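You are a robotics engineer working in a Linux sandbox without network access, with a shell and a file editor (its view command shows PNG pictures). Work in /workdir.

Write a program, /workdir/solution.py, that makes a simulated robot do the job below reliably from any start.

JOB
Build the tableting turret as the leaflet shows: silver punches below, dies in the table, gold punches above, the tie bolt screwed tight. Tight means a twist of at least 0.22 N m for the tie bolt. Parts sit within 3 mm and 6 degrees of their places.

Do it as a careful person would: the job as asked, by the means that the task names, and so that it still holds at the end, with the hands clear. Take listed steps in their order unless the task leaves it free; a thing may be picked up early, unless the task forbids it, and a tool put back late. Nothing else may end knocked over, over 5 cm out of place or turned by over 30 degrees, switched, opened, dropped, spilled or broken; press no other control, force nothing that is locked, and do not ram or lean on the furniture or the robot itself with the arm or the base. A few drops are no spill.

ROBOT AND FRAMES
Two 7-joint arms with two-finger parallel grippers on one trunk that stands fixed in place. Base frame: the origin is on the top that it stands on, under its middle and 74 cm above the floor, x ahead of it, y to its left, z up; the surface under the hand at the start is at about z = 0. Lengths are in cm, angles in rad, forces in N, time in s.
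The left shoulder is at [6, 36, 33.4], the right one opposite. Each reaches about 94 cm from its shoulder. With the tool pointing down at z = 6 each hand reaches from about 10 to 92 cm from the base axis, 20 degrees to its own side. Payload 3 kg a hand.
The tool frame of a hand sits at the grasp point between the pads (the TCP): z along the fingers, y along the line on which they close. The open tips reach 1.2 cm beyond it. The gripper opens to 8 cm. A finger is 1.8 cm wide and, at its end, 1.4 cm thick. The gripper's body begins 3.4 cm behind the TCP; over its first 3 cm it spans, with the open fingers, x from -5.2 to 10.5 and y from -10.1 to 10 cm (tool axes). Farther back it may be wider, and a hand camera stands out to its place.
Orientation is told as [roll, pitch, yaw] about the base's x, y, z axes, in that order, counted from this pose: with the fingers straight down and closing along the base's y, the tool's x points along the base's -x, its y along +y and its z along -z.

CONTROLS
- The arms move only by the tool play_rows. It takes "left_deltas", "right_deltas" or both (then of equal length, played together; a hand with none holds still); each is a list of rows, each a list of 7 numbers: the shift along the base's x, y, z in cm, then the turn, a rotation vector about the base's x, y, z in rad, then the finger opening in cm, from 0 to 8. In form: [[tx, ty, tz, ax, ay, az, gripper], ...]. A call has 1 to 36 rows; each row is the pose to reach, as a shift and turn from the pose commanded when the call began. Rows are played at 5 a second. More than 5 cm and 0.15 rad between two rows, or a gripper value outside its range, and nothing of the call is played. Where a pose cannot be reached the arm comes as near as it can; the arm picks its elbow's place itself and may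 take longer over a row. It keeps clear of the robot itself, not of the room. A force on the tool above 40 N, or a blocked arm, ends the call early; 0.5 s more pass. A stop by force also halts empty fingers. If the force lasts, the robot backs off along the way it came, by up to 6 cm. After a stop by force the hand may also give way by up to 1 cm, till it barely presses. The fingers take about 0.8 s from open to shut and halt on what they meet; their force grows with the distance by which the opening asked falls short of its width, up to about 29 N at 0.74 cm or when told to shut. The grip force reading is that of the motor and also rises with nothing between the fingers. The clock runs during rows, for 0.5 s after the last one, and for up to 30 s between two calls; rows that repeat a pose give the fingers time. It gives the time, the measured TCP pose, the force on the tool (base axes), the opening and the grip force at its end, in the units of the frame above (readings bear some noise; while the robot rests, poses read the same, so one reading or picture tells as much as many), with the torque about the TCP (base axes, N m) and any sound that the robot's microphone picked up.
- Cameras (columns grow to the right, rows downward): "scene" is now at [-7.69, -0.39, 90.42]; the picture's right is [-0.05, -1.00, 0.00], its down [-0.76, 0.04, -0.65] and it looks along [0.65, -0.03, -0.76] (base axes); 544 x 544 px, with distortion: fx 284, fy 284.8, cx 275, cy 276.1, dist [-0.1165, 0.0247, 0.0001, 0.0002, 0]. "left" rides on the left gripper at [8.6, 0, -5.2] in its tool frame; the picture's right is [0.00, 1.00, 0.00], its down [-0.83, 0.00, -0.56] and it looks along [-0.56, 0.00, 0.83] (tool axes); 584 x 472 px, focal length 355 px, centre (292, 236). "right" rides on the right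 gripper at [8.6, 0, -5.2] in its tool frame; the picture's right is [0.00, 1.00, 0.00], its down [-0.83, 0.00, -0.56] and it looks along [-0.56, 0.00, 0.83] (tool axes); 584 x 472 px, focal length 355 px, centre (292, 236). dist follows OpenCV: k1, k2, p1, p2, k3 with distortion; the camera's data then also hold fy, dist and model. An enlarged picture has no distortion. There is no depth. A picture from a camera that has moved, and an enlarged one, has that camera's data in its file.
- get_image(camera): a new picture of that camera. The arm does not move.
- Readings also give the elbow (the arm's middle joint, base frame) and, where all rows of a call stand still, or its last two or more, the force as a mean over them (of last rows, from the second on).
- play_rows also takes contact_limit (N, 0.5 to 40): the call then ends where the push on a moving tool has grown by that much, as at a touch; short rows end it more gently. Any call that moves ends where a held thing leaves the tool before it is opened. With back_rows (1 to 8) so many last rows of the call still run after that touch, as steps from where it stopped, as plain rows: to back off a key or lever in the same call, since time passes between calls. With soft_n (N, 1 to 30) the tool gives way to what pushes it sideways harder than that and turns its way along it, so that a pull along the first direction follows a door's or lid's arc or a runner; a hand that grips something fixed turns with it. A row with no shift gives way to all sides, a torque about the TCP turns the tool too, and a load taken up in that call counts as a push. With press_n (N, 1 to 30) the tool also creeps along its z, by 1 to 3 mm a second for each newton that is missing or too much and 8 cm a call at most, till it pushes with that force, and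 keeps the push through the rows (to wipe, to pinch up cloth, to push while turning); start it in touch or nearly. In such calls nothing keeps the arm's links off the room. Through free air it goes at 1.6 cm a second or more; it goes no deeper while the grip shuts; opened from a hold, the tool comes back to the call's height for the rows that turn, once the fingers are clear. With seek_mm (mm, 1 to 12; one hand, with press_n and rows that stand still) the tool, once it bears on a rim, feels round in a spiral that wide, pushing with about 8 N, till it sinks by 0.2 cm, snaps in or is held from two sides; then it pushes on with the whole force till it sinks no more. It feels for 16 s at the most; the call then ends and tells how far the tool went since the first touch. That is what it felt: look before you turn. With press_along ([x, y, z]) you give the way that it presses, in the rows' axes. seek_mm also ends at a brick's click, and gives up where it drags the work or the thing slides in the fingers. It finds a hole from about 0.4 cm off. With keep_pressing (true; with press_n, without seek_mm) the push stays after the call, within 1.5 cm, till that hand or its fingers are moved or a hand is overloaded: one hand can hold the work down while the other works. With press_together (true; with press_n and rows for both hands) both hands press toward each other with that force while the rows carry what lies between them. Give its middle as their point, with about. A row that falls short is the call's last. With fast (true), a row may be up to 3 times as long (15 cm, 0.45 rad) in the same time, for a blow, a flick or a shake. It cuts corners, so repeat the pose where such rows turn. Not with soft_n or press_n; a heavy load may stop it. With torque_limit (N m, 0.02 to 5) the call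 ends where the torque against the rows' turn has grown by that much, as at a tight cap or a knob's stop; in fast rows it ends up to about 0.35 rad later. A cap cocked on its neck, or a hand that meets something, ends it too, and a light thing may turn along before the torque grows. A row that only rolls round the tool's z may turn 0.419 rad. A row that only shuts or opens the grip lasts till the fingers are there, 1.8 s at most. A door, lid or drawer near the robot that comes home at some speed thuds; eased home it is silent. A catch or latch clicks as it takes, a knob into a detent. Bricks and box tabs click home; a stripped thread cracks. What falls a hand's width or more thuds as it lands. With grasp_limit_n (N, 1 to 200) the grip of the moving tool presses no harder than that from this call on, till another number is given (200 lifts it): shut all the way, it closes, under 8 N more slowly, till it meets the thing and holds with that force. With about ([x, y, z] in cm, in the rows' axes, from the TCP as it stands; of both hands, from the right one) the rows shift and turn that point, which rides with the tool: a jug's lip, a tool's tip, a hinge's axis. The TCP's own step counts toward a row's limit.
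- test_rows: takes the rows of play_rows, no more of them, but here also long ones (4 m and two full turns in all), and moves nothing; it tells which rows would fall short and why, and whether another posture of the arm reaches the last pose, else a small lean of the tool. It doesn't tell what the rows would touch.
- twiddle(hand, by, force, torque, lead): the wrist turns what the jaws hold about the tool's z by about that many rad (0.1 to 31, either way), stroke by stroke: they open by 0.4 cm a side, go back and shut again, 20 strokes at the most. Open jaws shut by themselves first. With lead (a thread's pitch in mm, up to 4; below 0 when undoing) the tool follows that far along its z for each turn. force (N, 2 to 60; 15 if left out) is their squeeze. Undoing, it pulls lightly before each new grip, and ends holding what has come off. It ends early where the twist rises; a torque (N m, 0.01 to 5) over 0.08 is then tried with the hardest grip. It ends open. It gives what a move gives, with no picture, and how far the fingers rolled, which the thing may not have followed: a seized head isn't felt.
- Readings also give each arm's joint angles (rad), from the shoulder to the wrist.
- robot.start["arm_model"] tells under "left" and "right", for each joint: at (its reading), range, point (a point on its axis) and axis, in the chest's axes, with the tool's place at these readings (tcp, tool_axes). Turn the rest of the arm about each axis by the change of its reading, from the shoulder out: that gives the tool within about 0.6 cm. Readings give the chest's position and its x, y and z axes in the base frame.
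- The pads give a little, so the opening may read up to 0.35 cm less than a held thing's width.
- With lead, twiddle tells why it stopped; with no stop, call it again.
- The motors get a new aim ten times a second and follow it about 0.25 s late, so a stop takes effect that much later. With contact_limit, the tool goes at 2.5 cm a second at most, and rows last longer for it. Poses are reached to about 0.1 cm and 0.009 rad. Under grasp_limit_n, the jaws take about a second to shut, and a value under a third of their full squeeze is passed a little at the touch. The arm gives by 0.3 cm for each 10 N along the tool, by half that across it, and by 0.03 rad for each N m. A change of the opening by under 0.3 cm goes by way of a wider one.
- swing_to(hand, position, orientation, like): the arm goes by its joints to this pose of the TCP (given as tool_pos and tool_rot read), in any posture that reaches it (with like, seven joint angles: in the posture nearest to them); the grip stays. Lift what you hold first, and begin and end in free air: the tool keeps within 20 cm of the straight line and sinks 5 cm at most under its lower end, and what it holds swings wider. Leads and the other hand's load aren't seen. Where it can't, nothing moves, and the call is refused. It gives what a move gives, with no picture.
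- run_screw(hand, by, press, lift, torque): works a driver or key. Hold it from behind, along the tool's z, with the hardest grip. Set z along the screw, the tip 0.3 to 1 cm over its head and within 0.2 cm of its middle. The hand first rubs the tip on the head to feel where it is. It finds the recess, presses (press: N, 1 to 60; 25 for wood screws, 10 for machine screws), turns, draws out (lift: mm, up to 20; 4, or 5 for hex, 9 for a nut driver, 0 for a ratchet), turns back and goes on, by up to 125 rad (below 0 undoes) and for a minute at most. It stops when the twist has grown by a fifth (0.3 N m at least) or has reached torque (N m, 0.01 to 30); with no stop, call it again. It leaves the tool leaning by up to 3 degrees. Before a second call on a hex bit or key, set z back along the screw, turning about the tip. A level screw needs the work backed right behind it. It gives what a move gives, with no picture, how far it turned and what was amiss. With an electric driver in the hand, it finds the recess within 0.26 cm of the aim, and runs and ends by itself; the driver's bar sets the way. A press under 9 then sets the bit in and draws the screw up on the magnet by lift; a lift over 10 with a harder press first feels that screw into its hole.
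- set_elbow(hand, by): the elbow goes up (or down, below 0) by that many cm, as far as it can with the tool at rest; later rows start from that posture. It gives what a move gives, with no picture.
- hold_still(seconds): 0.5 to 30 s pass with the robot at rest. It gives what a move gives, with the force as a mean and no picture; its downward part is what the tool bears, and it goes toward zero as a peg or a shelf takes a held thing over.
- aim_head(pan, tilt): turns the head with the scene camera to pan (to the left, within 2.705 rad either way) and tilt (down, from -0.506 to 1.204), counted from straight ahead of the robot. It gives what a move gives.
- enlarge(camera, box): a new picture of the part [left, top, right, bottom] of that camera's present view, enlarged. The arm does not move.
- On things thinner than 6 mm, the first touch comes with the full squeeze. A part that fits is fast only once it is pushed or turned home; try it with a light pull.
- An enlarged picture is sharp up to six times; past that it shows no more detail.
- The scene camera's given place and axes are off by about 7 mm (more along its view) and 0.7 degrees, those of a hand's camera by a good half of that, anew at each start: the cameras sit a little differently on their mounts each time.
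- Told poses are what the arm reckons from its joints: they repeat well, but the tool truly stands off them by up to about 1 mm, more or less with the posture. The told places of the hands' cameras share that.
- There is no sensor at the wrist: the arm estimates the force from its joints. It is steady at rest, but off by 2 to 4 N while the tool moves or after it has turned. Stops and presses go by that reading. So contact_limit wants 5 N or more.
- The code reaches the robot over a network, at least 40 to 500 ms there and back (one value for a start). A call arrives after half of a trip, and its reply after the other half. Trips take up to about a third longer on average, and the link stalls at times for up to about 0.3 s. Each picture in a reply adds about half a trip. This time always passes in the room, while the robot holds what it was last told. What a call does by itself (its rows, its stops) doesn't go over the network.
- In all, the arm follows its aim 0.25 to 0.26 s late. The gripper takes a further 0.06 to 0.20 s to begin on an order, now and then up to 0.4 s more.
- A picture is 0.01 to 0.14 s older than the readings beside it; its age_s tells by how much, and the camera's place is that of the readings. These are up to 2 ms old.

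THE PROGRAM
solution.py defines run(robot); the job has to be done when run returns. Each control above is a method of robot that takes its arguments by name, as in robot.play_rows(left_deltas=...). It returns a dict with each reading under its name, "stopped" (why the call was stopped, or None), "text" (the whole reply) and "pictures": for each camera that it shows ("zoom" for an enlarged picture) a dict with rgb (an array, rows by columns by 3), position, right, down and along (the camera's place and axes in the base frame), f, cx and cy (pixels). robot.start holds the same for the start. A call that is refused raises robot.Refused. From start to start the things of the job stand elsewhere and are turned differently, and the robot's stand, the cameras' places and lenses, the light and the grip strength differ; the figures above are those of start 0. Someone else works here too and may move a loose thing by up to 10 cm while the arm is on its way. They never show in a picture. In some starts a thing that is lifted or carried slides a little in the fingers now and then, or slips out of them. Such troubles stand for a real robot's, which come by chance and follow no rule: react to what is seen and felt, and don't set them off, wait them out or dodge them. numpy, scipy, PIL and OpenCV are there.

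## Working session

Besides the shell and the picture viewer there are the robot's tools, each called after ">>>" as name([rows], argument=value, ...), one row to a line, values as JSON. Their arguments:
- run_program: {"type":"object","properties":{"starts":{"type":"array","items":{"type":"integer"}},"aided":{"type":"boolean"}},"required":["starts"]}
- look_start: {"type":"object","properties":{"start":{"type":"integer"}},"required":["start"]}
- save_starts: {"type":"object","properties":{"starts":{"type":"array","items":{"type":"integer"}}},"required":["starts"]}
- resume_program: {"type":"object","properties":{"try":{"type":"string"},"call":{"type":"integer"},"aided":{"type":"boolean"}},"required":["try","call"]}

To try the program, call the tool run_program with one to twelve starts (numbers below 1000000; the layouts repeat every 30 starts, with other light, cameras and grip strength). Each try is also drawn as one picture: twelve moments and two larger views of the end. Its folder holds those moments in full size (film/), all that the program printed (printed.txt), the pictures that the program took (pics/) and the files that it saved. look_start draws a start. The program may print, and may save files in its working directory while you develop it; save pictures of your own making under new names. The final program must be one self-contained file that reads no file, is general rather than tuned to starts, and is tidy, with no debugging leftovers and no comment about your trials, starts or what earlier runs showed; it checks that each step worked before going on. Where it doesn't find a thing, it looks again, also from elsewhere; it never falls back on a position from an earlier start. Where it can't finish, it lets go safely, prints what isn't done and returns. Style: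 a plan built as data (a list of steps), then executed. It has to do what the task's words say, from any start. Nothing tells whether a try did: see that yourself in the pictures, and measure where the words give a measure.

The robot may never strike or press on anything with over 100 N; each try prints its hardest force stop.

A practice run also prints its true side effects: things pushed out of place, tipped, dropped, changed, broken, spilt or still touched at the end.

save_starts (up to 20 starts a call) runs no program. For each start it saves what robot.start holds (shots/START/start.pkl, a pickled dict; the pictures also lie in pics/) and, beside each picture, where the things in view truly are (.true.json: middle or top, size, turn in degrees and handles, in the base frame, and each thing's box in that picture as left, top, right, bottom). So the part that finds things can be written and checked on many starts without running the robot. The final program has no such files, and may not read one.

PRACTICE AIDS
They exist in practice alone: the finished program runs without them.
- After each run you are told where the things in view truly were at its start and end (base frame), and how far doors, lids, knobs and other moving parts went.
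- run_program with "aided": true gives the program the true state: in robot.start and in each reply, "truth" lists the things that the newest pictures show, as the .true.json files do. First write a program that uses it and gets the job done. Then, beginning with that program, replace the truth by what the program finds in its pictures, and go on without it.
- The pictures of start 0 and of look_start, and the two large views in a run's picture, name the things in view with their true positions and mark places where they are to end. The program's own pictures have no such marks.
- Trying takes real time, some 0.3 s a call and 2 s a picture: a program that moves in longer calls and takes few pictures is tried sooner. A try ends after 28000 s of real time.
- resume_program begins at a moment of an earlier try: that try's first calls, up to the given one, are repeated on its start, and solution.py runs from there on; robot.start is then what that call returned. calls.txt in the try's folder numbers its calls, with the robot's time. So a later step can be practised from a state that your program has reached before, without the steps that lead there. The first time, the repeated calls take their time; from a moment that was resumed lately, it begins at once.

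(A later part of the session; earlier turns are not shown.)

```bash
cd /workdir && cat src/c_kin.py src/d_vision.py
```

```text
# ---------------------------------------------------------------- the arm's geometry

# Balls (link, x, y, z, radius) that fill the right arm at zero joint angles, from its shoulder.
ARM_BALLS = np.array([
    (0, 0, -7, 0, 6), (0, 0, -3, -7, 6), (0, 0, 0, -14, 5.7),
    (1, 0, 7, 0, 6), (1, 0, 3, 7, 6), (1, 0, 0, 13, 5.8), (1, 0, 0, 17.5, 5.7),
    (2, 0, 0, 22, 5.7), (2, 3.5, 2.5, 27, 6.2), (2, 8.25, 6, 31.6, 5.5), (2, 8.25, 2, 31.6, 5.7),
    (3, 8.25, -6, 31.6, 5.5), (3, 8.25, -2, 31.6, 5.7), (3, 3.5, -2.5, 36.5, 6.2), (3, 0, 0, 42, 5.7),
    (4, 0, 0, 46.5, 5.7), (4, 0, 2.5, 51, 5.2), (4, 0, 6.5, 56, 4), (4, 0, 8, 61, 4),
    (4, 0, 8.5, 66, 4.4), (4, 0, 8, 70, 5), (4, 0, 4, 70, 5),
    (5, 0, 0, 70, 5), (5, -4.5, 0, 69, 5.5), (5, -8.8, 0, 66.2, 4.8), (5, -8.8, 0, 71, 4.8)])
OUTER = 6                   # the balls from this one on stand clear of the arm's own pedestal

# Balls (x, y, z, radius) in the tool frame: the gripper's body, its camera and the flange.
HAND_BALLS = np.array(
    [(x, y, -4.4, 1.0) for x in (-1.3, 0, 1.3) for y in np.linspace(-9.2, 9.2, 15)]
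    + [(x, y, -7.2, 2.2) for x in (-1.0, 1.0) for y in np.linspace(-8.2, 8.2, 8)]
    + [(0, y, -9.6, 2.8) for y in (-7.4, -4, 4, 7.4)]
    + [(x, y, z, 1.0) for x, z in ((7.6, -5.8), (9.6, -4.8), (8.8, -7.8), (10.8, -6.6)) for y in (-1.4, 1.4)]
    + [(5, 0, -9, 1.5), (7.5, 0, -8.5, 1.5), (-4, 0, -7, 1.3), (-4.5, 0, -9.5, 1.6)]
    + [(0, 0, -11.5, 4.6), (0, 0, -15.5, 4.7), (-6.2, 0, -12.8, 2.8)])


def finger_balls(opening):
    """Balls that fill both fingers at this opening."""
    one = ([(x, y, z, 0.35) for x in (-0.55, 0.55) for y in (0.35, 1.05) for z in (0.85, 0.1, -0.65)]
           + [(x, y, z, 0.6) for x in (-0.45, 0.45) for y, z in ((1.4, -1.6), (2.0, -2.7))])
    return np.array([(x, side * (y + opening / 2), z, r) for x, y, z, r in one for side in (-1, 1)])


class Kinematics:
    """Forward and inverse kinematics of one arm, for many postures at once."""

    def __init__(self, model, chest):
        self.at = np.array(model["at"])
        self.low, self.high = np.array(model["range"]).T + [[0.05], [-0.05]]
        self.low[3], self.high[3] = 0.56, 2.94  # the elbow neither flips nor folds shut
        self.axis = unit(np.array(model["axis"]))
        self.point = np.array(model["point"]) + chest
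        self.shoulder = self.point[0]
        self.side = np.sign(self.shoulder[1])
        axes = Rotation.from_matrix(np.array(model["tool_axes"]).T).as_matrix()
        self.tcp = pose(np.array(model["tcp"]) + chest, axes)
        self.skew = np.cross(np.eye(3), self.axis[:, None])
        self.link = ARM_BALLS[:, 0].astype(int)
        upright = ARM_BALLS[:, 1:4] * [1, -self.side, 1] + self.shoulder
        self.centres = apply(inv(self.chain(np.zeros((1, 7)))[0, self.link]), upright[:, None])

    def chain(self, q):
        """How each link has moved since the model's readings: postures x 7 x 4 x 4."""
        angle = (q - self.at)[..., None, None]
        R = np.eye(3) + np.sin(angle) * self.skew + (1 - np.cos(angle)) * (self.skew @ self.skew)
        T = np.zeros(R.shape[:2] + (4, 4))
        T[..., :3, :3], T[..., 3, 3] = R, 1
        T[..., :3, 3] = self.point - (R @ self.point[..., None])[..., 0]
        for i in range(1, 7):
            T[:, i] = T[:, i - 1] @ T[:, i]
        return T

    def tool(self, q):
        return self.chain(q)[:, 6] @ self.tcp

    def balls(self, q):
        return apply(self.chain(q)[:, self.link], self.centres)[:, :, 0]

    def swivel(self, q):
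        return np.arcsin(np.clip(-self.side * self.chain(q[None])[0, 3, 2, :3] @ self.axis[3], -1, 1))

    def strain(self, q):
        """A cost for postures near the ends of the joints' ranges."""
        return (np.exp((self.low - q) / 0.15) + np.exp((q - self.high) / 0.15)).sum(-1) + 0.1 * np.abs(q[..., 4])

    def solve(self, goals, swivel=0.0, like=None):
        """Postures for these tool poses with the elbow swung outward by swivel, and which of them hold."""
        goals = np.asarray(goals).reshape(-1, 4, 4)
        swivel = np.broadcast_to(swivel, len(goals))
        if like is None:
            q = np.tile([0, 0.2, 0, 1.9, 0, 1.0, 0], (len(goals), 1))
            way = goals[:, :3, 3] - 20 * goals[:, :3, 2] - self.shoulder
            q[:, 0] = np.arctan2(way[:, 1], way[:, 0]) * self.axis[0, 2]
        else:
            q = np.array(np.broadcast_to(like, (len(goals), 7)))
        busy = np.arange(len(goals))
        for _ in range(30):
            T = self.chain(q[busy])
            tool = T[:, 6] @ self.tcp
            axes = (T[:, :6, :3, :3] @ self.axis[:6, :, None])[..., 0]
            arms = tool[:, None, :3, 3] - apply(T[:, :6], self.point[:6, None])[:, :, 0]
            miss = np.hstack([(goals[busy, :3, 3] - tool[:, :3, 3]) / 30, goals[busy, :3, 2] - tool[:, :3, 2],
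                              (-self.side * np.sin(swivel[busy]) - axes[:, 3, 2])[:, None]])
            tip = np.cross(axes, axes[:, 3:4])[..., 2:] * (np.arange(6) < 3)[:, None]
            J = np.concatenate([np.cross(axes, arms) / 30, np.cross(axes, tool[:, None, :3, 2]), tip], axis=2)
            step = np.linalg.solve(J @ J.transpose(0, 2, 1) + 3e-4 * np.eye(6), J @ miss[..., None])[..., 0]
            step /= np.maximum(1, np.abs(step).max(axis=1, keepdims=True) / 0.4)
            q[busy, :6] = np.clip(q[busy, :6] + step, self.low[:6], self.high[:6])
            busy = busy[norm(miss, axis=1) > 5e-4]
            if not len(busy):
                break
        T = self.chain(q)
        have, want = (T[:, 6] @ self.tcp)[:, :3, 0], goals[:, :3, 0]
        roll = np.arctan2((np.cross(have, want) * (T[:, 6, :3, :3] @ self.axis[6])).sum(1), (have * want).sum(1))
        middle = (self.low[6] + self.high[6]) / 2
        q[:, 6] = middle + wrap(q[:, 6] + roll - middle)
        ok = (q[:, 6] > self.low[6]) & (q[:, 6] < self.high[6])
        ok[busy] = False
        return q, ok


# ---------------------------------------------------------------- seeing

# How far a fit may move a thing: x, y, z and the turns about them.
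ON_TABLE = np.array([3, 3, 1e-4, 1e-5, 1e-5, 0.3])
MOUNT_ERROR = np.array([0.4, 0.4, 0.4, 0.007, 0.007, 0.007, 0.005])     # shift, turn, focal length
EDGE_STRENGTH = 5.0         # grey levels a pixel, summed over the colours, from which an edge counts


class Lens:
    """A hand camera: its place on the tool as told, and how it truly differs from that."""

    def __init__(self, told, tool):
        self.told_mount = inv(tool) @ camera_pose(told)
        self.f, self.centre = told["f"], np.array([told["cx"], told["cy"]])
        self.size = np.array(told["rgb"].shape[1::-1])
        self.error = np.zeros(7)

    @property
    def offset(self):
        return pose(self.error[:3]) @ turn(self.error[3:6])

    @property
    def mount(self):
        return self.told_mount @ self.offset


def camera_pose(told):
    axes = np.array([told["right"], told["down"], told["along"]]).T
    return pose(told["position"], Rotation.from_matrix(axes).as_matrix())


class Picture:
    """A hand camera's picture, with its gradients and the part of it that the fingers leave free."""

    def __init__(self, told, lens, opening):
        self.lens, self.told_pose = lens, camera_pose(told)
        self.told_f, self.centre = told["f"], np.array([told["cx"], told["cy"]]) - 0.5
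        self.rgb = cv2.GaussianBlur(np.asarray(told["rgb"], np.float32), (0, 0), 0.7)
        self.gx, self.gy = gradients(self.rgb)
        self.free = np.zeros(self.rgb.shape[:2], np.uint8)
        self.free[3:-3, 3:-3] = 1
        tool = self.told_pose @ inv(lens.told_mount)
        pad = [(x, y, z) for x in (-1.05, 1.05) for y in (-0.12, 1.55) for z in (-1.15, 1.35)]
        shank = [(x, y + out, z) for x in (-1.25, 1.25) for y in (0.7, 1.7) for out, z in ((0, -1), (1.3, -3.4))]
        for side in (-1, 1):
            for piece in (pad, shank):
                corners = self.project(apply(tool, (np.array(piece) + opening / 2 * Y) * [1, side, 1]))
                cv2.fillConvexPoly(self.free, cv2.convexHull(corners.astype(np.int32)), 0)

    @property
    def pose(self):
        return self.told_pose @ self.lens.offset

    @property
    def eye(self):
        return self.pose[:3, 3]

    @property
    def f(self):
        return self.told_f * (1 + self.lens.error[6])

    @property
    def matrix(self):
        return np.array([[self.f, 0, self.centre[0]], [0, self.f, self.centre[1]], [0, 0, 1]]) @ inv(self.pose)[:3]

    def rays(self, pixels):
        return np.c_[(pixels - self.centre) / self.f, np.ones(len(pixels))]

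    def project(self, points):
        matrix = self.matrix
        image = points @ matrix[:, :3].T + matrix[:, 3]
        return np.where(image[..., 2:] > 0.5, image[..., :2] / np.maximum(image[..., 2:], 0.5), -1e4)

    def sample(self, image, points):
        pixels = self.project(points).astype(np.float32)
        values = cv2.remap(image, pixels.reshape(len(points), -1, 2), None, cv2.INTER_LINEAR)
        return values.reshape(points.shape[:-1] + image.shape[2:])

    def edge_strength(self, points, ways):
        """How strongly the picture shows edges that run these ways at these points."""
        along = unit(self.project(points + 0.01 * ways) - self.project(points))
        gx, gy = self.sample(self.gx, points), self.sample(self.gy, points)
        across = gx * along[..., 1:] - gy * along[..., :1]
        return np.sqrt((3 * across ** 2 - 2 * (gx ** 2 + gy ** 2)).sum(-1).clip(0))

    def hue(self, points):
        """The colour that most of these points show."""
        red, green, blue = self.sample(self.rgb, points).T + 8
        if np.mean(blue > 1.55 * red) > 0.55:
            return "blue"
        return "gold" if np.mean((red > 1.45 * blue) & (green > 1.25 * blue)) > 0.3 else "grey"

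    def from_above(self, z, corner, cells, grid):
        """Edge directions, as doubled angles, on a grid that lies level at height z; and where it was seen."""
        to_world = np.array([[grid, 0, corner[0]], [0, grid, corner[1]], [0, 0, z], [0, 0, 1]])
        warp = self.matrix @ to_world
        flags = cv2.INTER_LINEAR | cv2.WARP_INVERSE_MAP
        blur = 0.45 * grid * self.told_f / max(self.eye[2] - z, 5)
        flat = cv2.warpPerspective(cv2.GaussianBlur(self.rgb, (0, 0), blur), warp, cells, flags=flags)
        seen = cv2.erode(cv2.warpPerspective(self.free, warp, cells, flags=flags), np.ones((3, 3), np.uint8))
        seen &= warp[2, 0] * np.arange(cells[0]) + warp[2, 1] * np.arange(cells[1])[:, None] + warp[2, 2] > 0
        gx, gy = gradients(flat)
        doubled = ((gx + 1j * gy) ** 2).sum(-1)
        return seen * doubled / ((gx ** 2 + gy ** 2).sum(-1) + (2 * EDGE_STRENGTH) ** 2), seen


def gradients(rgb):
    return cv2.Scharr(rgb, -1, 1, 0) / 32, cv2.Scharr(rgb, -1, 0, 1) / 32


def visible_edges(picture, thing, others):
    """The thing's edge points that the picture should show, their directions, and their share of all."""
    eye = picture.eye
    points, ways = thing.edges(eye)
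    facing = ~thing.hides(points, eye, -0.15)
    keep = facing & (picture.sample(picture.free, points) > 0)
    for other in others:
        if other is not thing and keep.any():
            keep &= ~other.hides(points + 0.4 * unit(eye - points), eye, 0.05)
    return points[keep], ways[keep], keep.sum() / max(facing.sum(), 1)


def support(picture, thing, others=()):
    """How well the picture bears out the thing's edges, and what share of them it can show."""
    points, ways, share = visible_edges(picture, thing, others)
    if len(points) < 8:
        return 0.0, 0.0
    across = unit(np.cross(points - picture.eye, ways))
    near = points[:, None] + np.linspace(-0.06, 0.06, 5)[:, None] * across[:, None]
    strength = picture.edge_strength(near, ways[:, None]).max(1)
    return float(np.mean(strength ** 3 / (strength ** 3 + EDGE_STRENGTH ** 3))), share


@dataclass
class Sighting:
    """Edge points of a thing, in its own frame, with the pixels at which a picture shows them."""
    picture: Picture
    thing: Thing
    points: np.ndarray
    ways: np.ndarray
    pixels: np.ndarray
    weights: np.ndarray


def sight(picture, thing, others, reach):
    """Looks across each visible edge of the thing for the edge in the picture. A list of one sighting, or none."""
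    points, ways, _ = visible_edges(picture, thing, others)
    if len(points) < 8:
        return []
    pixel = norm(points - picture.eye, axis=1).mean() / picture.told_f
    reach = max(reach, 1.5 * pixel)
    steps = np.linspace(-reach, reach, int(np.clip(4 * reach / pixel, 9, 80)))
    across = unit(np.cross(points - picture.eye, ways))
    strength = picture.edge_strength(points[:, None] + steps[:, None] * across[:, None], ways[:, None])
    strength = ndimage.gaussian_filter1d(strength, 0.8, axis=1)
    before, here, after = strength[:, :-2], strength[:, 1:-1], strength[:, 2:]
    merit = np.sqrt(here) * (here > before) * (here >= after) * np.exp(-(steps[1:-1] / reach) ** 2)
    best = np.arange(len(points)), merit.argmax(1)
    between = (after[best] - before[best]) / (4 * here[best] - 2 * before[best] - 2 * after[best] + 1e-6)
    offsets = steps[1:-1][best[1]] + between.clip(-1, 1) * (steps[1] - steps[0])
    weights = (merit[best] > 0) * here[best] ** 2 / (here[best] ** 2 + 2 * EDGE_STRENGTH ** 2)
    return [Sighting(picture, thing, apply(inv(thing.pose), points), ways @ thing.pose[:3, :3],
                     picture.project(points + offsets[:, None] * across), weights)]


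def adjust(sightings, width, freedom, lenses=()):
    """Moves the sighted things, and corrects the given lenses, so that the edges meet their pixels."""
    things = list(dict.fromkeys(s.thing for s in sightings))
    first = 6 * len(things)
    spread = np.concatenate([freedom] * len(things) + [MOUNT_ERROR] * len(lenses))
    gone = np.concatenate([np.zeros(first)] + [lens.error for lens in lenses])
    rows, offsets = [], []
    for s in sightings:
        points, camera = apply(s.thing.pose, s.points), s.picture.pose
        across = unit(np.cross(points - s.picture.eye, s.ways @ s.thing.pose[:3, :3].T))
        seen, way = apply(inv(camera), points), across @ camera[:3, :3]
        offsets.append((way * s.picture.rays(s.pixels)).sum(1) * seen[:, 2])
        row, k = np.zeros((len(points), len(gone))), 6 * things.index(s.thing)
        row[:, k:k + 6] = np.c_[across, np.cross(points - s.thing.middle, across)]
        if s.picture.lens in lenses:
            k = first + 7 * lenses.index(s.picture.lens)
            row[:, k:k + 7] = np.c_[-way, np.cross(way, seen), (way * seen)[:, :2].sum(1)]
        rows.append(row)
    rows, offsets, weights = np.vstack(rows), np.concatenate(offsets), np.concatenate([s.weights for s in sightings])
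    step = np.zeros(len(gone))
    for scale in (1.0, 0.6, 0.4, 0.4):
        trust = weights / (1 + ((offsets - rows @ step) / (scale * width)) ** 2) / 0.15 ** 2
        step = np.linalg.solve((rows.T * trust) @ rows + np.diag(spread ** -2),
                               rows.T @ (trust * offsets) - gone / spread ** 2)
    for thing, move in zip(things, step[:first].reshape(-1, 6)):
        thing.pose = pose(thing.middle + move[:3]) @ turn(move[3:]) @ pose(-thing.middle) @ thing.pose
    for lens, change in zip(lenses, step[first:].reshape(-1, 7)):
        lens.error = lens.error + change


def fit(thing, pictures, others=(), reach=0.5, freedom=ON_TABLE):
    """Moves the thing onto its edges in the pictures, and notes and returns how well they bear it out."""
    for width in np.geomspace(reach, 0.1, 5):
        sightings = [s for picture in pictures for s in sight(picture, thing, others, width)]
        if sightings:
            adjust(sightings, width, freedom)
    scores, shares = np.array([support(picture, thing, others) for picture in pictures]).T
    thing.support = scores @ shares / max(shares.sum(), 1e-6) * min(1, 2 * shares.max())
    return thing.support


def candidates(kind, rest, pictures, area, count):
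    """Poses at which the main edges of a thing that rests so match the pictures best."""
    model = Thing(kind, rest)
    points, ways = model.edges(1e3 * Z + 1e-3 * X)
    keep = ~model.hides(points, 1e3 * Z, -0.15) & (np.abs(ways[:, 2]) < 0.8)
    if model.upright:
        keep &= np.abs(points[:, 2] - rest[2, 3] - kind.face) < 0.1
    z, period = points[keep, 2].mean(), kind.period if model.upright else 2 * np.pi
    spots, marks = points[keep] @ [1, 1j, 0], -(unit(ways[keep, :2]) @ [1, 1j]) ** 2
    if kind is LEAFLET:         # its foot is a line that ends, unlike a seam in the bench
        spots, marks = np.r_[spots, spots / 3 + 22 * np.sign(spots.real)], np.r_[marks, -marks / 2]
    corner, cells = area[0], tuple(cv2.getOptimalDFTSize(int(n)) for n in (area[1] - area[0]) / kind.grid)
    fields, seen = zip(*(picture.from_above(z, corner, cells, kind.grid) for picture in pictures))
    spectrum = fft.fft2((sum(fields) / np.maximum(sum(seen), 1)).astype(np.complex64))
    best, angles = np.zeros(spectrum.shape, np.float32), np.zeros(spectrum.shape, np.float32)
    for angle in np.arange(0, period + 1e-3, 2.2 * kind.grid / np.abs(spots).max()):
        cell = np.round(spots * np.exp(1j * angle) / kind.grid)
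        kernel = np.zeros_like(spectrum)
        np.add.at(kernel, (cell.imag.astype(int), cell.real.astype(int)), marks * np.exp(2j * angle) / keep.sum())
        score = fft.ifft2(spectrum * fft.fft2(kernel).conj()).real
        angles[score > best] = angle
        best = np.maximum(best, score)
    peaks = np.argwhere((best == ndimage.maximum_filter(best, 11)) & (best > 0.12))
    peaks = sorted(peaks, key=lambda peak: -best[tuple(peak)])[:count]
    return [pose((*(corner + peak[::-1] * kind.grid), 0)) @ turn(angles[tuple(peak)] * Z) @ rest for peak in peaks]


def skin(picture, thing, others):
    """Points on the thing that tell its colour."""
    points = visible_edges(picture, thing, others)[0]
    local = apply(inv(thing.pose), points)
    return apply(thing.pose, np.r_[local * [0.85, 0.85, 1], local * [0.45, 0.45, 1]])


def search(kind, rest, pictures, area, others=(), count=8):
    """Things of this kind that the pictures show within the area, the surest first."""
    found = []
    poses = candidates(kind, rest, pictures, area, count)
    if kind in (LEAFLET, UPPER_RACK):
        poses += [T @ turn(np.pi * Z) for T in poses]
    for T in poses:
        thing = Thing(kind, T)
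        if fit(thing, pictures, others, 3 * kind.grid * (2 if kind is LEAFLET else 1)) > 0.3:
            clearest = max(pictures, key=lambda picture: visible_edges(picture, thing, others)[2])
            if clearest.hue(skin(clearest, thing, others)) == kind.hue:
                found.append(thing)
    return sorted(found, key=lambda thing: -thing.support)
```

```bash
cd /workdir && cat src/e_motion.py src/f_grasp.py
```

```text
# ---------------------------------------------------------------- moving

HAND_MARGIN, ARM_MARGIN, SWING_MARGIN, OTHER_ARM_MARGIN = 0.3, 1.5, 2.5, 7.0
SWIVELS = (0.0, 0.35, -0.35, 0.7, -0.7, 1.1)


def gaps(centres, radii, things):
    """The room round each ball, to the bench and to these things, as far as it matters."""
    radii = np.broadcast_to(radii, centres.shape[:-1])
    room = np.minimum(centres[..., 2] - radii, SWING_MARGIN)
    for thing in things:
        near = norm(centres - thing.middle, axis=-1) - radii < thing.kind.size + SWING_MARGIN
        if near.any():
            room[near] = np.minimum(room[near], thing.distance(centres[near]) - radii[near])
    return room


def hand_balls(opening, load=None, hold=None):
    """Balls in the tool frame for the hand, and for a thing of the kind load that it holds so."""
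    balls = [finger_balls(opening), HAND_BALLS + [0, 0, 0, HAND_MARGIN]]
    if load:
        balls.append(np.c_[apply(inv(hold), load.balls[:, :3]), load.balls[:, 3]])
    return np.vstack(balls)


def hand_room(tools, balls, things):
    return gaps(apply(tools, balls[:, :3]), balls[:, 3], things).min(-1)


class Arm:
    """One arm with its hand and camera."""

    def __init__(self, name, robot, things):
        self.name, self.robot, self.things = name, robot, things
        self.kinematics = Kinematics(robot.start["arm_model"][name], robot.start["chest position"])
        self.side = self.kinematics.side
        self.other = None
        self.held, self.hold = None, None       # the thing in the hand, and the tool's pose in its frame
        self.read(robot.start)
        self.aim, self.opening = self.tool, 8.0
        self.lens = Lens(robot.start["pictures"][name], self.tool)
        self.parking = self.kinematics.solve([pose((40, 52 * self.side, 45)) @ DOWN])[0][0]

    def read(self, reply):
        position, angles, self.q, self.force, self.width = (
            np.array(reply[f"{self.name}_{key}"], float)
            for key in ("tool_pos", "tool_rot", "joint angles", "contact_force", "width"))
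        self.tool = pose(position, Rotation.from_euler("xyz", angles).as_matrix()) @ DOWN
        if self.held:
            self.held.pose = self.tool @ inv(self.hold)

    def call(self, control, **arguments):
        reply = getattr(self.robot, control)(**arguments)
        self.read(reply)
        self.other.read(reply)
        return reply

    # -- where there is room

    def obstacles(self, *but):
        return [thing for thing in self.things if thing is not self.held and thing not in but]

    def balls(self):
        return hand_balls(max(self.opening, self.width), self.held and self.held.kind, self.hold)

    def arm_room(self, q, things, other_q):
        """The room round the links in these postures: to the things, the other arm and the arm itself."""
        hand = apply(self.kinematics.tool(q), [(0, 0, 0), (0, 7, -7), (0, -7, -7), (7, 0, -7), (-3, 0, -13)])
        centres = np.concatenate([self.kinematics.balls(q), hand], axis=1)
        radii = np.r_[ARM_BALLS[:, 4], np.full(hand.shape[1], 5.0)]
        room = gaps(centres[:, OUTER:len(ARM_BALLS)], ARM_BALLS[OUTER:, 4] + ARM_MARGIN, things).min(1)
        other = np.r_[self.other.kinematics.balls(other_q[None])[0, ::2],
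                      apply(self.other.kinematics.tool(other_q[None])[0], [(0, 6, -5), (0, -6, -5)])]
        apart = norm(centres[:, OUTER:, None] - other, axis=-1).min(2) - radii[OUTER:] - 6 - OTHER_ARM_MARGIN
        folded = norm(hand[:, :, None] - centres[:, None, :OUTER + 3], axis=-1).min(2) - 11 - 2 * ARM_MARGIN
        return np.minimum(room, np.minimum(apart.min(1), folded.min(1)))

    def rate(self, paths, things):
        """For runs of tool poses (runs x poses x 4 x 4): what each costs the arm, and its postures."""
        count, length = paths.shape[:2]
        costs, postures = np.full(count, np.inf), np.zeros((count, length, 7))
        wrists = paths[..., :3, 3] - 21 * paths[..., :3, 2] - self.kinematics.shoulder
        for swivel in SWIVELS:
            runs = np.flatnonzero((costs > abs(swivel)) & (norm(wrists, axis=-1).max(1) < 81))
            q = np.zeros((len(runs), 0, 7))
            for k in range(length):
                step, ok = self.kinematics.solve(paths[runs, k], swivel, q[:, -1] if k else None)
                if k:
                    ok &= np.abs(step - q[:, -1]).max(1, initial=0) < 0.9
                runs, q = runs[ok], np.concatenate([q, step[:, None]], axis=1)[ok]
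            room = self.arm_room(q.reshape(-1, 7), things, self.other.parking).reshape(-1, length).min(1)
            cost = np.where(room > 0, abs(swivel) + self.kinematics.strain(q).max(1) + tightness(room), np.inf)
            better = cost < costs[runs]
            costs[runs[better]], postures[runs[better]] = cost[better], q[better]
        return costs, postures

    # -- going places

    def swing_is_free(self, start, end, slope):
        """Whether the way between two postures is free, with a margin that grows from both its ends."""
        q = np.linspace(start, end, int(6 + 25 * np.abs(end - start).max()))
        tools, things = self.kinematics.tool(q), self.obstacles()
        room = np.minimum(hand_room(tools, self.balls(), things), self.arm_room(q, things, self.other.q))
        gone = np.r_[0, np.cumsum(norm(np.diff(tools[:, :3, 3], axis=0), axis=1))]
        needed = np.minimum(min(room[0], 0) + slope * gone, min(room[-1], 0) + slope * (gone[-1] - gone))
        inside = np.abs(tools[:, 1, 3]).max() < BENCH[1, 1] + 5
        return inside and bool((room >= np.minimum(needed, 8 * slope) - 1e-6).all())

    def route(self, goal):
        """Postures that lead to the goal posture through free air, or None."""
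        ends = np.array([self.q, goal])
        nodes = list(ends)
        for q, tool in zip(ends, self.kinematics.tool(ends)):
            inward = unit((np.array([45, 25 * self.side, 0]) - tool[:3, 3]) * [1, 1, 0])
            vias = [pose(up * Z + back * inward) @ tool for up in (4, 9, 16, 25, 36) for back in (0, 0.4 * up + 2)]
            found, ok = self.kinematics.solve(vias, self.kinematics.swivel(q), q)
            nodes += list(found[ok])
        found, ok = self.kinematics.solve([pose((x, y * self.side, 48)) @ DOWN for x in (35, 58) for y in (5, 36)])
        nodes = np.array(nodes + list(found[ok]))
        for slope in (0.3, 0.12):
            lengths = norm((nodes[:, None] - nodes) * [3, 3, 2, 2, 1, 1, 0.5], axis=-1) + 0.3
            free = set()
            while True:
                before = csgraph.dijkstra(lengths, indices=0, return_predecessors=True)[1]
                if before[1] < 0:
                    break
                way = [1]
                while way[0]:
                    way.insert(0, before[way[0]])
                for a, b in set(zip(way, way[1:])) - free:
                    if not self.swing_is_free(nodes[a], nodes[b], slope):
                        lengths[a, b] = lengths[b, a] = np.inf
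                        break
                    free.add((a, b))
                else:
                    return nodes[way[1:]]
        return None

    def swing(self, goal):
        """Goes by the joints to a posture, in as many pieces as keep the tool near its straight way."""
        way = self.kinematics.tool(np.linspace(self.q, goal, 9))
        bow = way[:, :3, 3] - np.linspace(way[0, :3, 3], way[-1, :3, 3], 9)
        if norm(bow, axis=1).max() > 14 or bow[:, 2].min() < -3 or np.abs(goal - self.q).max() > 2.6:
            self.swing((self.q + goal) / 2)
            return self.swing(goal)
        try:
            reply = self.call("swing_to", hand=self.name, position=way[-1, :3, 3].tolist(),
                              orientation=roll_pitch_yaw(way[-1] @ DOWN), like=goal.tolist())
        except self.robot.Refused as refusal:
            raise Trouble(f"the {self.name} arm would not swing there: {refusal}") from None
        self.arrive(way[-1], reply)
        if reply["stopped"]:
            raise Trouble(f"the {self.name} arm was stopped on its way: {reply['stopped']}")

    def travel(self, goal):
        if np.abs(goal - self.q).max() < 0.005:
            return
        if goal is not self.parking:
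            self.other.park()
        way = self.route(goal)
        if way is None:
            raise Trouble(f"there is no free way for the {self.name} arm")
        for posture in way:
            self.swing(posture)

    def park(self):
        if norm((self.tool - self.kinematics.tool(self.parking[None])[0])[:3, 3]) > 1:
            self.travel(self.parking)

    def arrive(self, goal, reply):
        """Notes the pose from which the next rows count, and tells whether the goal was reached."""
        reached = not reply["stopped"] and norm((goal - self.tool)[:3, 3]) < 0.4
        self.aim = goal if reached else self.tool
        return reached

    def line(self, goal, speed=10.0, **options):
        """Moves the tool straight to a pose at so many cm a second, and tells whether it got there."""
        move = np.r_[(goal - self.aim)[:3, 3], rotvec(goal @ inv(self.aim))]
        count = int(np.clip(np.ceil(max(5 * norm(move[:3]) / speed, 10 * norm(move[3:]))), 1, 36))
        rows = [[*(move * k / count).tolist(), self.opening] for k in range(1, count + 1)]
        return self.arrive(goal, self.call("play_rows", **{f"{self.name}_deltas": rows}, **options))

    def stay(self, count, **options):
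        return self.call("play_rows", **{f"{self.name}_deltas": [[0.0] * 6 + [self.opening]] * count}, **options)

    def fingers(self, opening):
        self.opening = float(np.clip(opening, 0, 8))
        self.stay(2)

    def picture(self, points=None):
        """A new picture; if points are given, an enlarged one of the part that holds them."""
        size = self.lens.size
        low, high = np.zeros(2), size
        if points is not None:
            seen = apply(inv(self.tool @ self.lens.mount), points)
            pixels = self.lens.centre + self.lens.f * seen[:, :2] / np.maximum(seen[:, 2:], 1)
            half = size / 2 * np.clip((np.ptp(pixels, axis=0) / size).max(), 1 / 4, 1)
            middle = np.clip((pixels.min(0) + pixels.max(0)) / 2, half, size - half)
            low, high = middle - half, middle + half
        if high[0] - low[0] > 0.8 * size[0]:
            told = self.robot.get_image(camera=self.name)["pictures"][self.name]
        else:
            told = self.robot.enlarge(camera=self.name, box=[int(v) for v in (*low, *high)])["pictures"]["zoom"]
        return Picture(told, self.lens, self.width)


def tightness(room):
    return 0.6 * np.exp(-2 * np.maximum(room, 0))


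# ---------------------------------------------------------------- choosing a grasp

SPINS = np.array([turn(angle * Z) for angle in around(24)])
STAND_OFF = 7.0             # from this far back the hand's camera has the grasp point in its middle
HOVER = 4.0                 # a held part waits this far above its hole
PLAY = 1.4                  # the fingers open this much wider than what they close on


@dataclass(eq=False)
class Hold:
    """A way to hold a part."""
    tool: np.ndarray            # the tool's pose in the part's frame
    width: float
    cost: float = 0.0
    short: float = 0.0          # held so, the part has to be let go this far above its seat
    wide: float = 0.0           # the widest section that the fingers pass on their way

    @property
    def opening(self):
        return max(self.width, self.wide) + PLAY


def holds(floor, width, degrees, cost=0.0, **more):
    """Holds across a round section, the fingers above the height floor, at these tilts of the tool."""
    return [Hold(pose((floor + max(1.2 * np.cos(t), -np.cos(t)) + 0.9 * abs(np.sin(t))) * Z) @ turn(t * Y) @ DOWN,
                 width, cost + 1.5 * abs(np.sin(2 * t)), **more) for t in np.radians(degrees)]


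HOLDS = {
    BASE: holds(9.6, 3.0, (0, 15, 30, 45, -15)),
    TABLE: holds(4.3, 3.0, (0, 15, 30, 45, -15)),
    GUIDE: holds(2.4, 3.0, (0, 15, 30, 45, -15)),
    DIE: holds(1.3, 3.0, (0, 10, -10), short=1.1) + holds(0.3, 3.0, (0, 15, 30, 45, -15), 0.1),
    LOWER: holds(11.3, 1.0, (0,)) + holds(8.4, 1.9, (60, 75, 90), 1.0),
    UPPER: holds(10.1, 1.9, (0,), wide=2.54) + holds(11.8, 2.54, (0, 15, 30, 45, -15), 0.5),
    BOLT: holds(8.7, 0.8, (90,), short=3.2),
}


def rate_holds(arm, choices, places, lift, things):
    """What it costs to take or leave a part at a place, for each hold and each spin about the part's axis."""
    tools = np.array([place @ SPINS @ hold.tool for hold, place in zip(choices, places)])
    paths = np.stack([tools @ pose(-back * Z) for back in (STAND_OFF, 4, 2, 0)]
                     + [pose(up * Z) @ tools for up in (lift / 2, lift)], axis=2)
    room = np.array([hand_room(path, hand_balls(hold.opening), things).min(1) for hold, path in zip(choices, paths)])
    costs, postures = np.full(room.shape, np.inf), np.zeros(room.shape + (3, 7))
    costs[room > 0], postures[room > 0] = arm.rate(paths[room > 0][:, (0, 3, 5)], things)
    return costs + tightness(room), postures
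```

```bash
cd /workdir && cat my/build.sh my/load.py my/mock.py my/spy.py my/e1.py
```

```text
#!/bin/bash
cd /workdir; cat src/*.py "$@" > solution.py; python -c "import ast;ast.parse(open('solution.py').read())"
import glob,pickle,time,sys
exec(''.join(open(f).read() for f in sorted(glob.glob('/workdir/src/*.py'))))
def draw(pic,things,others=(),col=(255,0,0),im=None,s=1):
    if im is None: im=cv2.resize(pic.rgb.clip(0,255).astype(np.uint8),None,fx=s,fy=s,interpolation=cv2.INTER_CUBIC)
    for t in things:
        for u,v in pic.project(visible_edges(pic,t,others)[0]): cv2.circle(im,(int(((u+.5)*s-.5)*8),int(((v+.5)*s-.5)*8)),4,col,-1,cv2.LINE_AA,3)
    return im
def sheet(ims,cols=3,out='/workdir/my/m.png'):
    h=max(i.shape[0] for i in ims);w=max(i.shape[1] for i in ims);M=np.zeros((h*((len(ims)+cols-1)//cols),w*cols,3),np.uint8)
    for k,i in enumerate(ims): M[h*(k//cols):h*(k//cols)+i.shape[0],w*(k%cols):w*(k%cols)+i.shape[1]]=i
    cv2.imwrite(out,M[...,::-1])
S0=pickle.load(open('/workdir/shots/1/start.pkl','rb'))
def toolof(st,h): return pose(st[h+'_tool_pos'],Rotation.from_euler('xyz',st[h+'_tool_rot']).as_matrix())@DOWN
def mklens(): return {h:Lens(S0['pictures'][h],toolof(S0,h)) for h in('left','right')}
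KN={k.name:k for k in (BASE,TABLE,GUIDE,LOWER,UPPER,DIE,BOLT)}
# kinematic stand-in for the robot: no physics, blank pictures
class Mock:
    class Refused(Exception): pass
    def __init__(s,n):
        import json
        s.start=pickle.load(open(f'/workdir/shots/{n}/start.pkl','rb'))
        s.start['truth']=json.load(open(f'/workdir/shots/{n}/pics/000_scene.true.json'))['things']
        s.st={k:v for k,v in s.start.items() if k!='pictures'}; s.st['text']=''
        s.K={h:Kinematics(s.start['arm_model'][h],s.start['chest position']) for h in('left','right')}
        s.M={h:inv(toolof(s.st,h))@camera_pose(s.start['pictures'][h]) for h in s.K}; s.calls=0
    def put(s,h,T,q):
        s.st=dict(s.st); s.st[h+'_tool_pos']=T[:3,3].tolist(); s.st[h+'_tool_rot']=roll_pitch_yaw(T@DOWN); s.st[h+'_joint angles']=list(q); s.calls+=1; s.st['time']+=2; return s.st
    def swing_to(s,hand,position,orientation,like):
        T=pose(position,Rotation.from_euler('xyz',orientation).as_matrix())@DOWN
        assert np.allclose(T,s.K[hand].tool(np.array([like]))[0],atol=1e-3)
        return s.put(hand,T,like)
    def play_rows(s,left_deltas=None,right_deltas=None,**k):
        h,r=('left',left_deltas[-1]) if left_deltas else('right',right_deltas[-1]); T=toolof(s.st,h)
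        T=pose(T[:3,3]+r[:3],(turn(r[3:6])@T)[:3,:3]); q=np.array(s.st[h+'_joint angles'])
        q,ok=s.K[h].solve([T],s.K[h].swivel(q),q)
        if not ok[0]: print('MOCK: row out of reach',h,T[:3,3])
        s.put(h,T,q[0]); s.st[h+'_width']=r[6] if r[6]>0 else getattr(s,'shut',lambda h:0)(h); return s.st
    def get_image(s,camera):
        C=toolof(s.st,camera)@s.M[camera]; p=dict(s.start['pictures'][camera],position=C[:3,3],right=C[:3,0],down=C[:3,1],along=C[:3,2]); p['rgb']=p['rgb']*0
        return dict(pictures={camera:p},truth=s.start['truth'])
    def enlarge(s,camera,box): return dict(pictures={'zoom':s.get_image(camera)['pictures'][camera]},truth=s.start['truth'])
import pickle
KN={k.name:k for k in (BASE,TABLE,GUIDE,LOWER,UPPER,DIE,BOLT)}
class Spy:
    def __init__(s,r): s.r=r; s.start=r.start; s.Refused=r.Refused; s.truth=r.start.get('truth'); s.log=[]; s.tag=''; s.n=0
    def __getattr__(s,k):
        def f(**a):
            r=getattr(s.r,k)(**a); s.n+=1
            if r.get('truth'): s.truth=r['truth']
            if k in('get_image','enlarge'): s.log.append(dict(tag=s.tag,n=s.n,cam=a['camera'],pic=list(r['pictures'].values())[0],truth=r.get('truth'),st=s.st))
            elif 'time' in r:
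                s.st={k:v for k,v in r.items() if k not in('pictures','truth')}
                ex=[l for l in r['text'].split('\n') if not l.startswith(('left_','right_','time','chest','head pan','left joints','right joints'))]
                if ex or r['stopped']: print('      #',s.n,r['time'],k,r['stopped'],ex)
            return r
        return f
def r2(v,n=2): return np.round(v,n).tolist()
def run(robot):
    R=Spy(robot); W=[Thing(POLE,pose())]+[Thing(PEDESTAL,pose((6,y,0))) for y in(36,-36)]
    L,Rt=Arm('left',R,W),Arm('right',R,W); L.other,Rt.other=Rt,L; arms=[L,Rt]
    tr=R.truth
    P={k:[Thing(k,pose([*t['centre'][:2],t['foot_top_z'][0]])@turn(np.radians(t['yaw'])*Z)) for t in tr if t['name']==k.name] for k in KN.values()}
    far=P[BASE][0].pose[0,3]>50
    for k,rk in((LOWER,LOWER_RACK),(UPPER,UPPER_RACK)):
        c=np.array([t.pose[:3,3] for t in P[k]]);d=c[3]-c[0];c=c.mean(0) if k is LOWER else c[2]
        P[rk]=[Thing(rk,pose([*c[:2],0])@turn(np.arctan2(d[1],d[0])*Z))]
    T=pose((49,0,0))@turn(QUARTER*Z) if far else pose((51,0,0))@turn(-QUARTER*Z)
    W+=[Thing(LEAFLET,T),Thing(BEHIND_LEAFLET,T)]+sum(P.values(),[])
    bolt=P[BOLT][0]; bolt.pose=pose([*bolt.pose[:2,3],0])@lying(BOLT)
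    def true(thing):
        c=[t for t in R.truth if t['name']==thing.kind.name]
        if not c: return None
        t=min(c,key=lambda t:norm(t['centre']-thing.middle)); return t['centre'],t['yaw'],t['tilt'],t['foot_top_z']
    def say(a,w,G=None):
        G=a.aim if G is None else G
        print('  ',R.n,R.st['time'],w,r2(G[:3,3]),'err',r2((a.tool-G)[:3,3]),r2(rotvec(a.tool@inv(G)),3),'F',r2(a.force,1),'w',a.width,R.st[a.name+'_grip_force'])
    for a in arms: a.line(pose((45-a.tool[2,3])*Z)@a.tool,20)
    S=[]
    for a in arms:
        rack=max(P[LOWER_RACK]+P[UPPER_RACK],key=lambda t:a.side*t.pose[1,3]); R.tag='cal'
        az=np.arctan2(rack.pose[1,3]-36*a.side,rack.pose[0,3]-6)
        for d,z in((1.6,24),(0,40),(0,24),(-1.6,24),(-3.1,24)):
            G=pose([*rack.pose[:2,3],z])@turn((az+a.side*d)*Z)@DOWN
            c,q=a.rate(G[None,None],W)
            if not np.isfinite(c[0]): print('no view',d);continue
            a.travel(q[0,0]); say(a,'cal'); p=a.picture()
            for t in W:
                if t.kind not in(BASE,TABLE,GUIDE,UPPER,DIE,LOWER_RACK,UPPER_RACK) or visible_edges(p,t,W)[2]<0.5: continue
                O=[o for o in W if o is not t]; g=Thing(t.kind,t.pose.copy())
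                if fit(g,[p],O,1.0,np.array([3,3,.5,1e-5,1e-5,.3]))>0.7:
                    for s in sight(p,g,O,0.1): s.thing=t;S.append(s)
                0 and print('     ',t.kind.name,round(g.support,2),r2((g.pose-t.pose)[:3,3]))
    for w in (3,1,.3,.2)*bool(S): adjust(S,w,ON_TABLE,[a.lens for a in arms])
    for a in arms: print(a.name,r2(a.lens.error*[1,1,1,100,100,100,100]))
    base=P[BASE][0]; seats={base:np.eye(4)}
    def box(t,g=0.8): return np.vstack([apply(t.pose,t.kind.points)+d for d in np.r_[np.eye(3),-np.eye(3)]*g])
    def install(thing,seat,anchor,depth,lift,pick=None):
        k=thing.kind; print(k.name); hs=HOLDS[k] if pick is None else [HOLDS[k][pick]]; best=(np.inf,)
        for a in arms:
            O=a.obstacles(thing)
            c1,q1=rate_holds(a,hs,[thing.pose]*len(hs),lift,O)
            c2,q2=rate_holds(a,hs,[base.pose@seat@pose(h.short*Z) for h in hs],depth+HOVER-min(h.short for h in hs),O)
            n=6 if k.period else 1
            c=c1+np.tile(c2.reshape(len(hs),-1,n).min(1),24//n)+np.array([[h.cost] for h in hs])+(0.8 if a.side*thing.middle[1]<0 else 0)
            i,j=np.unravel_index(c.argmin(),c.shape)
            if c[i,j]<best[0]: best=(c[i,j],a,hs[i],j,q1[i,j])
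        cost,a,h,j,q=best; print('  ',a.name,round(cost,2),HOLDS[k].index(h),j)
        a.travel(q[0]); a.fingers(h.opening); R.tag='pre '+k.name
        p=a.picture(box(thing)); O=a.obstacles(thing)
        fit(thing,[p],O,0.4); print('   seen',round(thing.support,2),r2(thing.middle),round(np.degrees(heading(thing.pose)),1),true(thing))
        G=thing.pose@SPINS[j]@h.tool
        a.line(G@pose(-2.5*Z)); say(a,'near'); a.line(G,contact_limit=10); say(a,'at',G)
        a.fingers(0); say(a,'shut')
        H=inv(thing.pose)@a.tool; off=apply(inv(H),[[0,0,H[2,3]]])[0]; print('   off',r2(off))
        a.held,a.hold=thing,(SPINS[j]@h.tool if k in(LOWER,BOLT) else H@pose(off[1]*Y))
        a.line(pose(lift*Z)@a.aim,6); say(a,'lift')
        if a.width<h.width-0.5:
            a.held=None; thing.pose=G@inv(a.hold); a.line(pose(4*Z)@a.aim); a.fingers(h.opening); return install(thing,seat,anchor,depth,lift,pick)
        hh=Hold(a.hold,h.width,wide=h.wide)
        c2,q2=rate_holds(a,[hh],[base.pose@seat@pose(h.short*Z)],depth+HOVER-h.short,O)
        if k.period: c2[0,np.arange(24)%6>0]=np.inf
        j=c2[0].argmin(); print('   put',round(c2[0,j],2),j)
        a.travel(q2[0,j,2]); say(a,'hover'); R.tag='hover '+k.name
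        p=a.picture(np.vstack([box(anchor)]))
        old=anchor.pose; fit(anchor,[p],W,0.3,np.array([1,1,.1,1e-5,1e-5,.1])); print('   anchor',round(anchor.support,2),r2((anchor.pose-old)[:3,3]),r2(anchor.middle),round(np.degrees(heading(anchor.pose)),1),true(anchor))
        if anchor.support<0.4: anchor.pose=old
        B=anchor.pose@inv(seats[anchor]); B[2,3]=0
        for t,s in seats.items(): t.pose=B@s
        g=Thing(k,thing.pose.copy()); fit(g,[p],[],0.3,np.array([.3,.3,.3,.02,.02,.05])); print('   held',round(g.support,2),r2((inv(a.tool)@g.pose-inv(a.hold))[:3,3]),r2(rotvec(g.pose@inv(thing.pose)),3),r2(thing.middle),round(np.degrees(heading(thing.pose)),1),true(thing))
        G=base.pose@seat@SPINS[j]@a.hold
        a.line(pose((depth+0.5)*Z)@G,5); say(a,'entry')
        ok=a.line(pose(max(depth-0.7,h.short)*Z)@G,1,contact_limit=8); say(a,'in',G)
        if ok and depth-0.7>h.short: ok=a.line(pose((h.short-(0 if h.short else 0.6))*Z)@G,2,contact_limit=8); say(a,'down',G)
        if a.tool[2,3]-G[2,3]-h.short>0.45 and k is not UPPER:
            a.stay(3,press_n=12,seek_mm=3,press_along=[0,0,-1]); a.aim=a.tool; say(a,'seek',G)
        a.held=None; a.fingers(h.opening); say(a,'open',G)
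        thing.pose=base.pose@seat; seats[thing]=seat
        a.line(a.aim@pose(-STAND_OFF*Z)); say(a,'back'); R.tag='after '+k.name
        a.picture(); print('   RESULT',r2(thing.middle),true(thing),true(base))
    try:
        for t,s in zip(P[LOWER],STATIONS): install(t,pose(s+1.2*Z),base,2.4,3.5)
        table,guide=P[TABLE][0],P[GUIDE][0]
        install(table,pose(12.44*Z),base,2.2,3)
        for t,s in zip(P[DIE],STATIONS): install(t,pose(s+13.22*Z),table,2.22,3)
        install(guide,pose(19.44*Z),table,0.7,3)
        a=max(arms,key=lambda a:a.side*bolt.middle[1]); R.tag='bolt'
        G=pose([*bolt.middle[:2],16])@SPINS@turn(0.3*Y)@DOWN; c,q=a.rate(G[:,None],W); a.travel(q[c.argmin(),0]); p=a.picture()
        f=search(BOLT,lying(BOLT),[p],np.array([bolt.middle[:2]-16,bolt.middle[:2]+16]),a.obstacles(bolt)); bolt.pose=f[0].pose; print([(r2(x.middle),r2(x.support)) for x in f],true(bolt))
        install(bolt,pose(12.59*Z),guide,11.25,3)
        hs=holds(12.0,3.5,(0,)); o=[(a,*rate_holds(a,hs,[bolt.pose@pose(0.5*Z)],1,a.obstacles(bolt))) for a in arms]
        a,c,q=min(o,key=lambda x:x[1].min()); c=c[0]+0.3*abs(q[0,:,1,6]-(a.kinematics.low[6]+a.kinematics.high[6])/2); j=c.argmin(); a.travel(q[0,j,0]); a.fingers(5); R.tag='knob'; a.picture(box(guide))
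        z=true(bolt)[3][1]; print(true(bolt))
        a.line(pose((z-26.29)*Z)@bolt.pose@SPINS[j]@hs[0].tool,contact_limit=8); say(a,'knob')
        for i in range(4):
            r=a.call('twiddle',hand=a.name,by=31,force=15,torque=0.35,lead=1.25); say(a,'twiddled'); a.picture(box(guide)); print(true(bolt),true(base))
            if r['stopped']: break
        a.aim=a.tool; a.fingers(5); a.line(pose(7*Z)@a.aim); say(a,'up')
        for t,s,pk in zip(P[UPPER],STATIONS,(0,1,3,0)): install(t,pose(s+14.54*Z),guide,7.1,6,pk)
        for a in arms: a.park()
    finally:
        pickle.dump(dict(log=R.log,lens={a.name:a.lens.error for a in arms},W=[(t.kind.name,t.pose) for t in W]),open('log.pkl','wb'))
```

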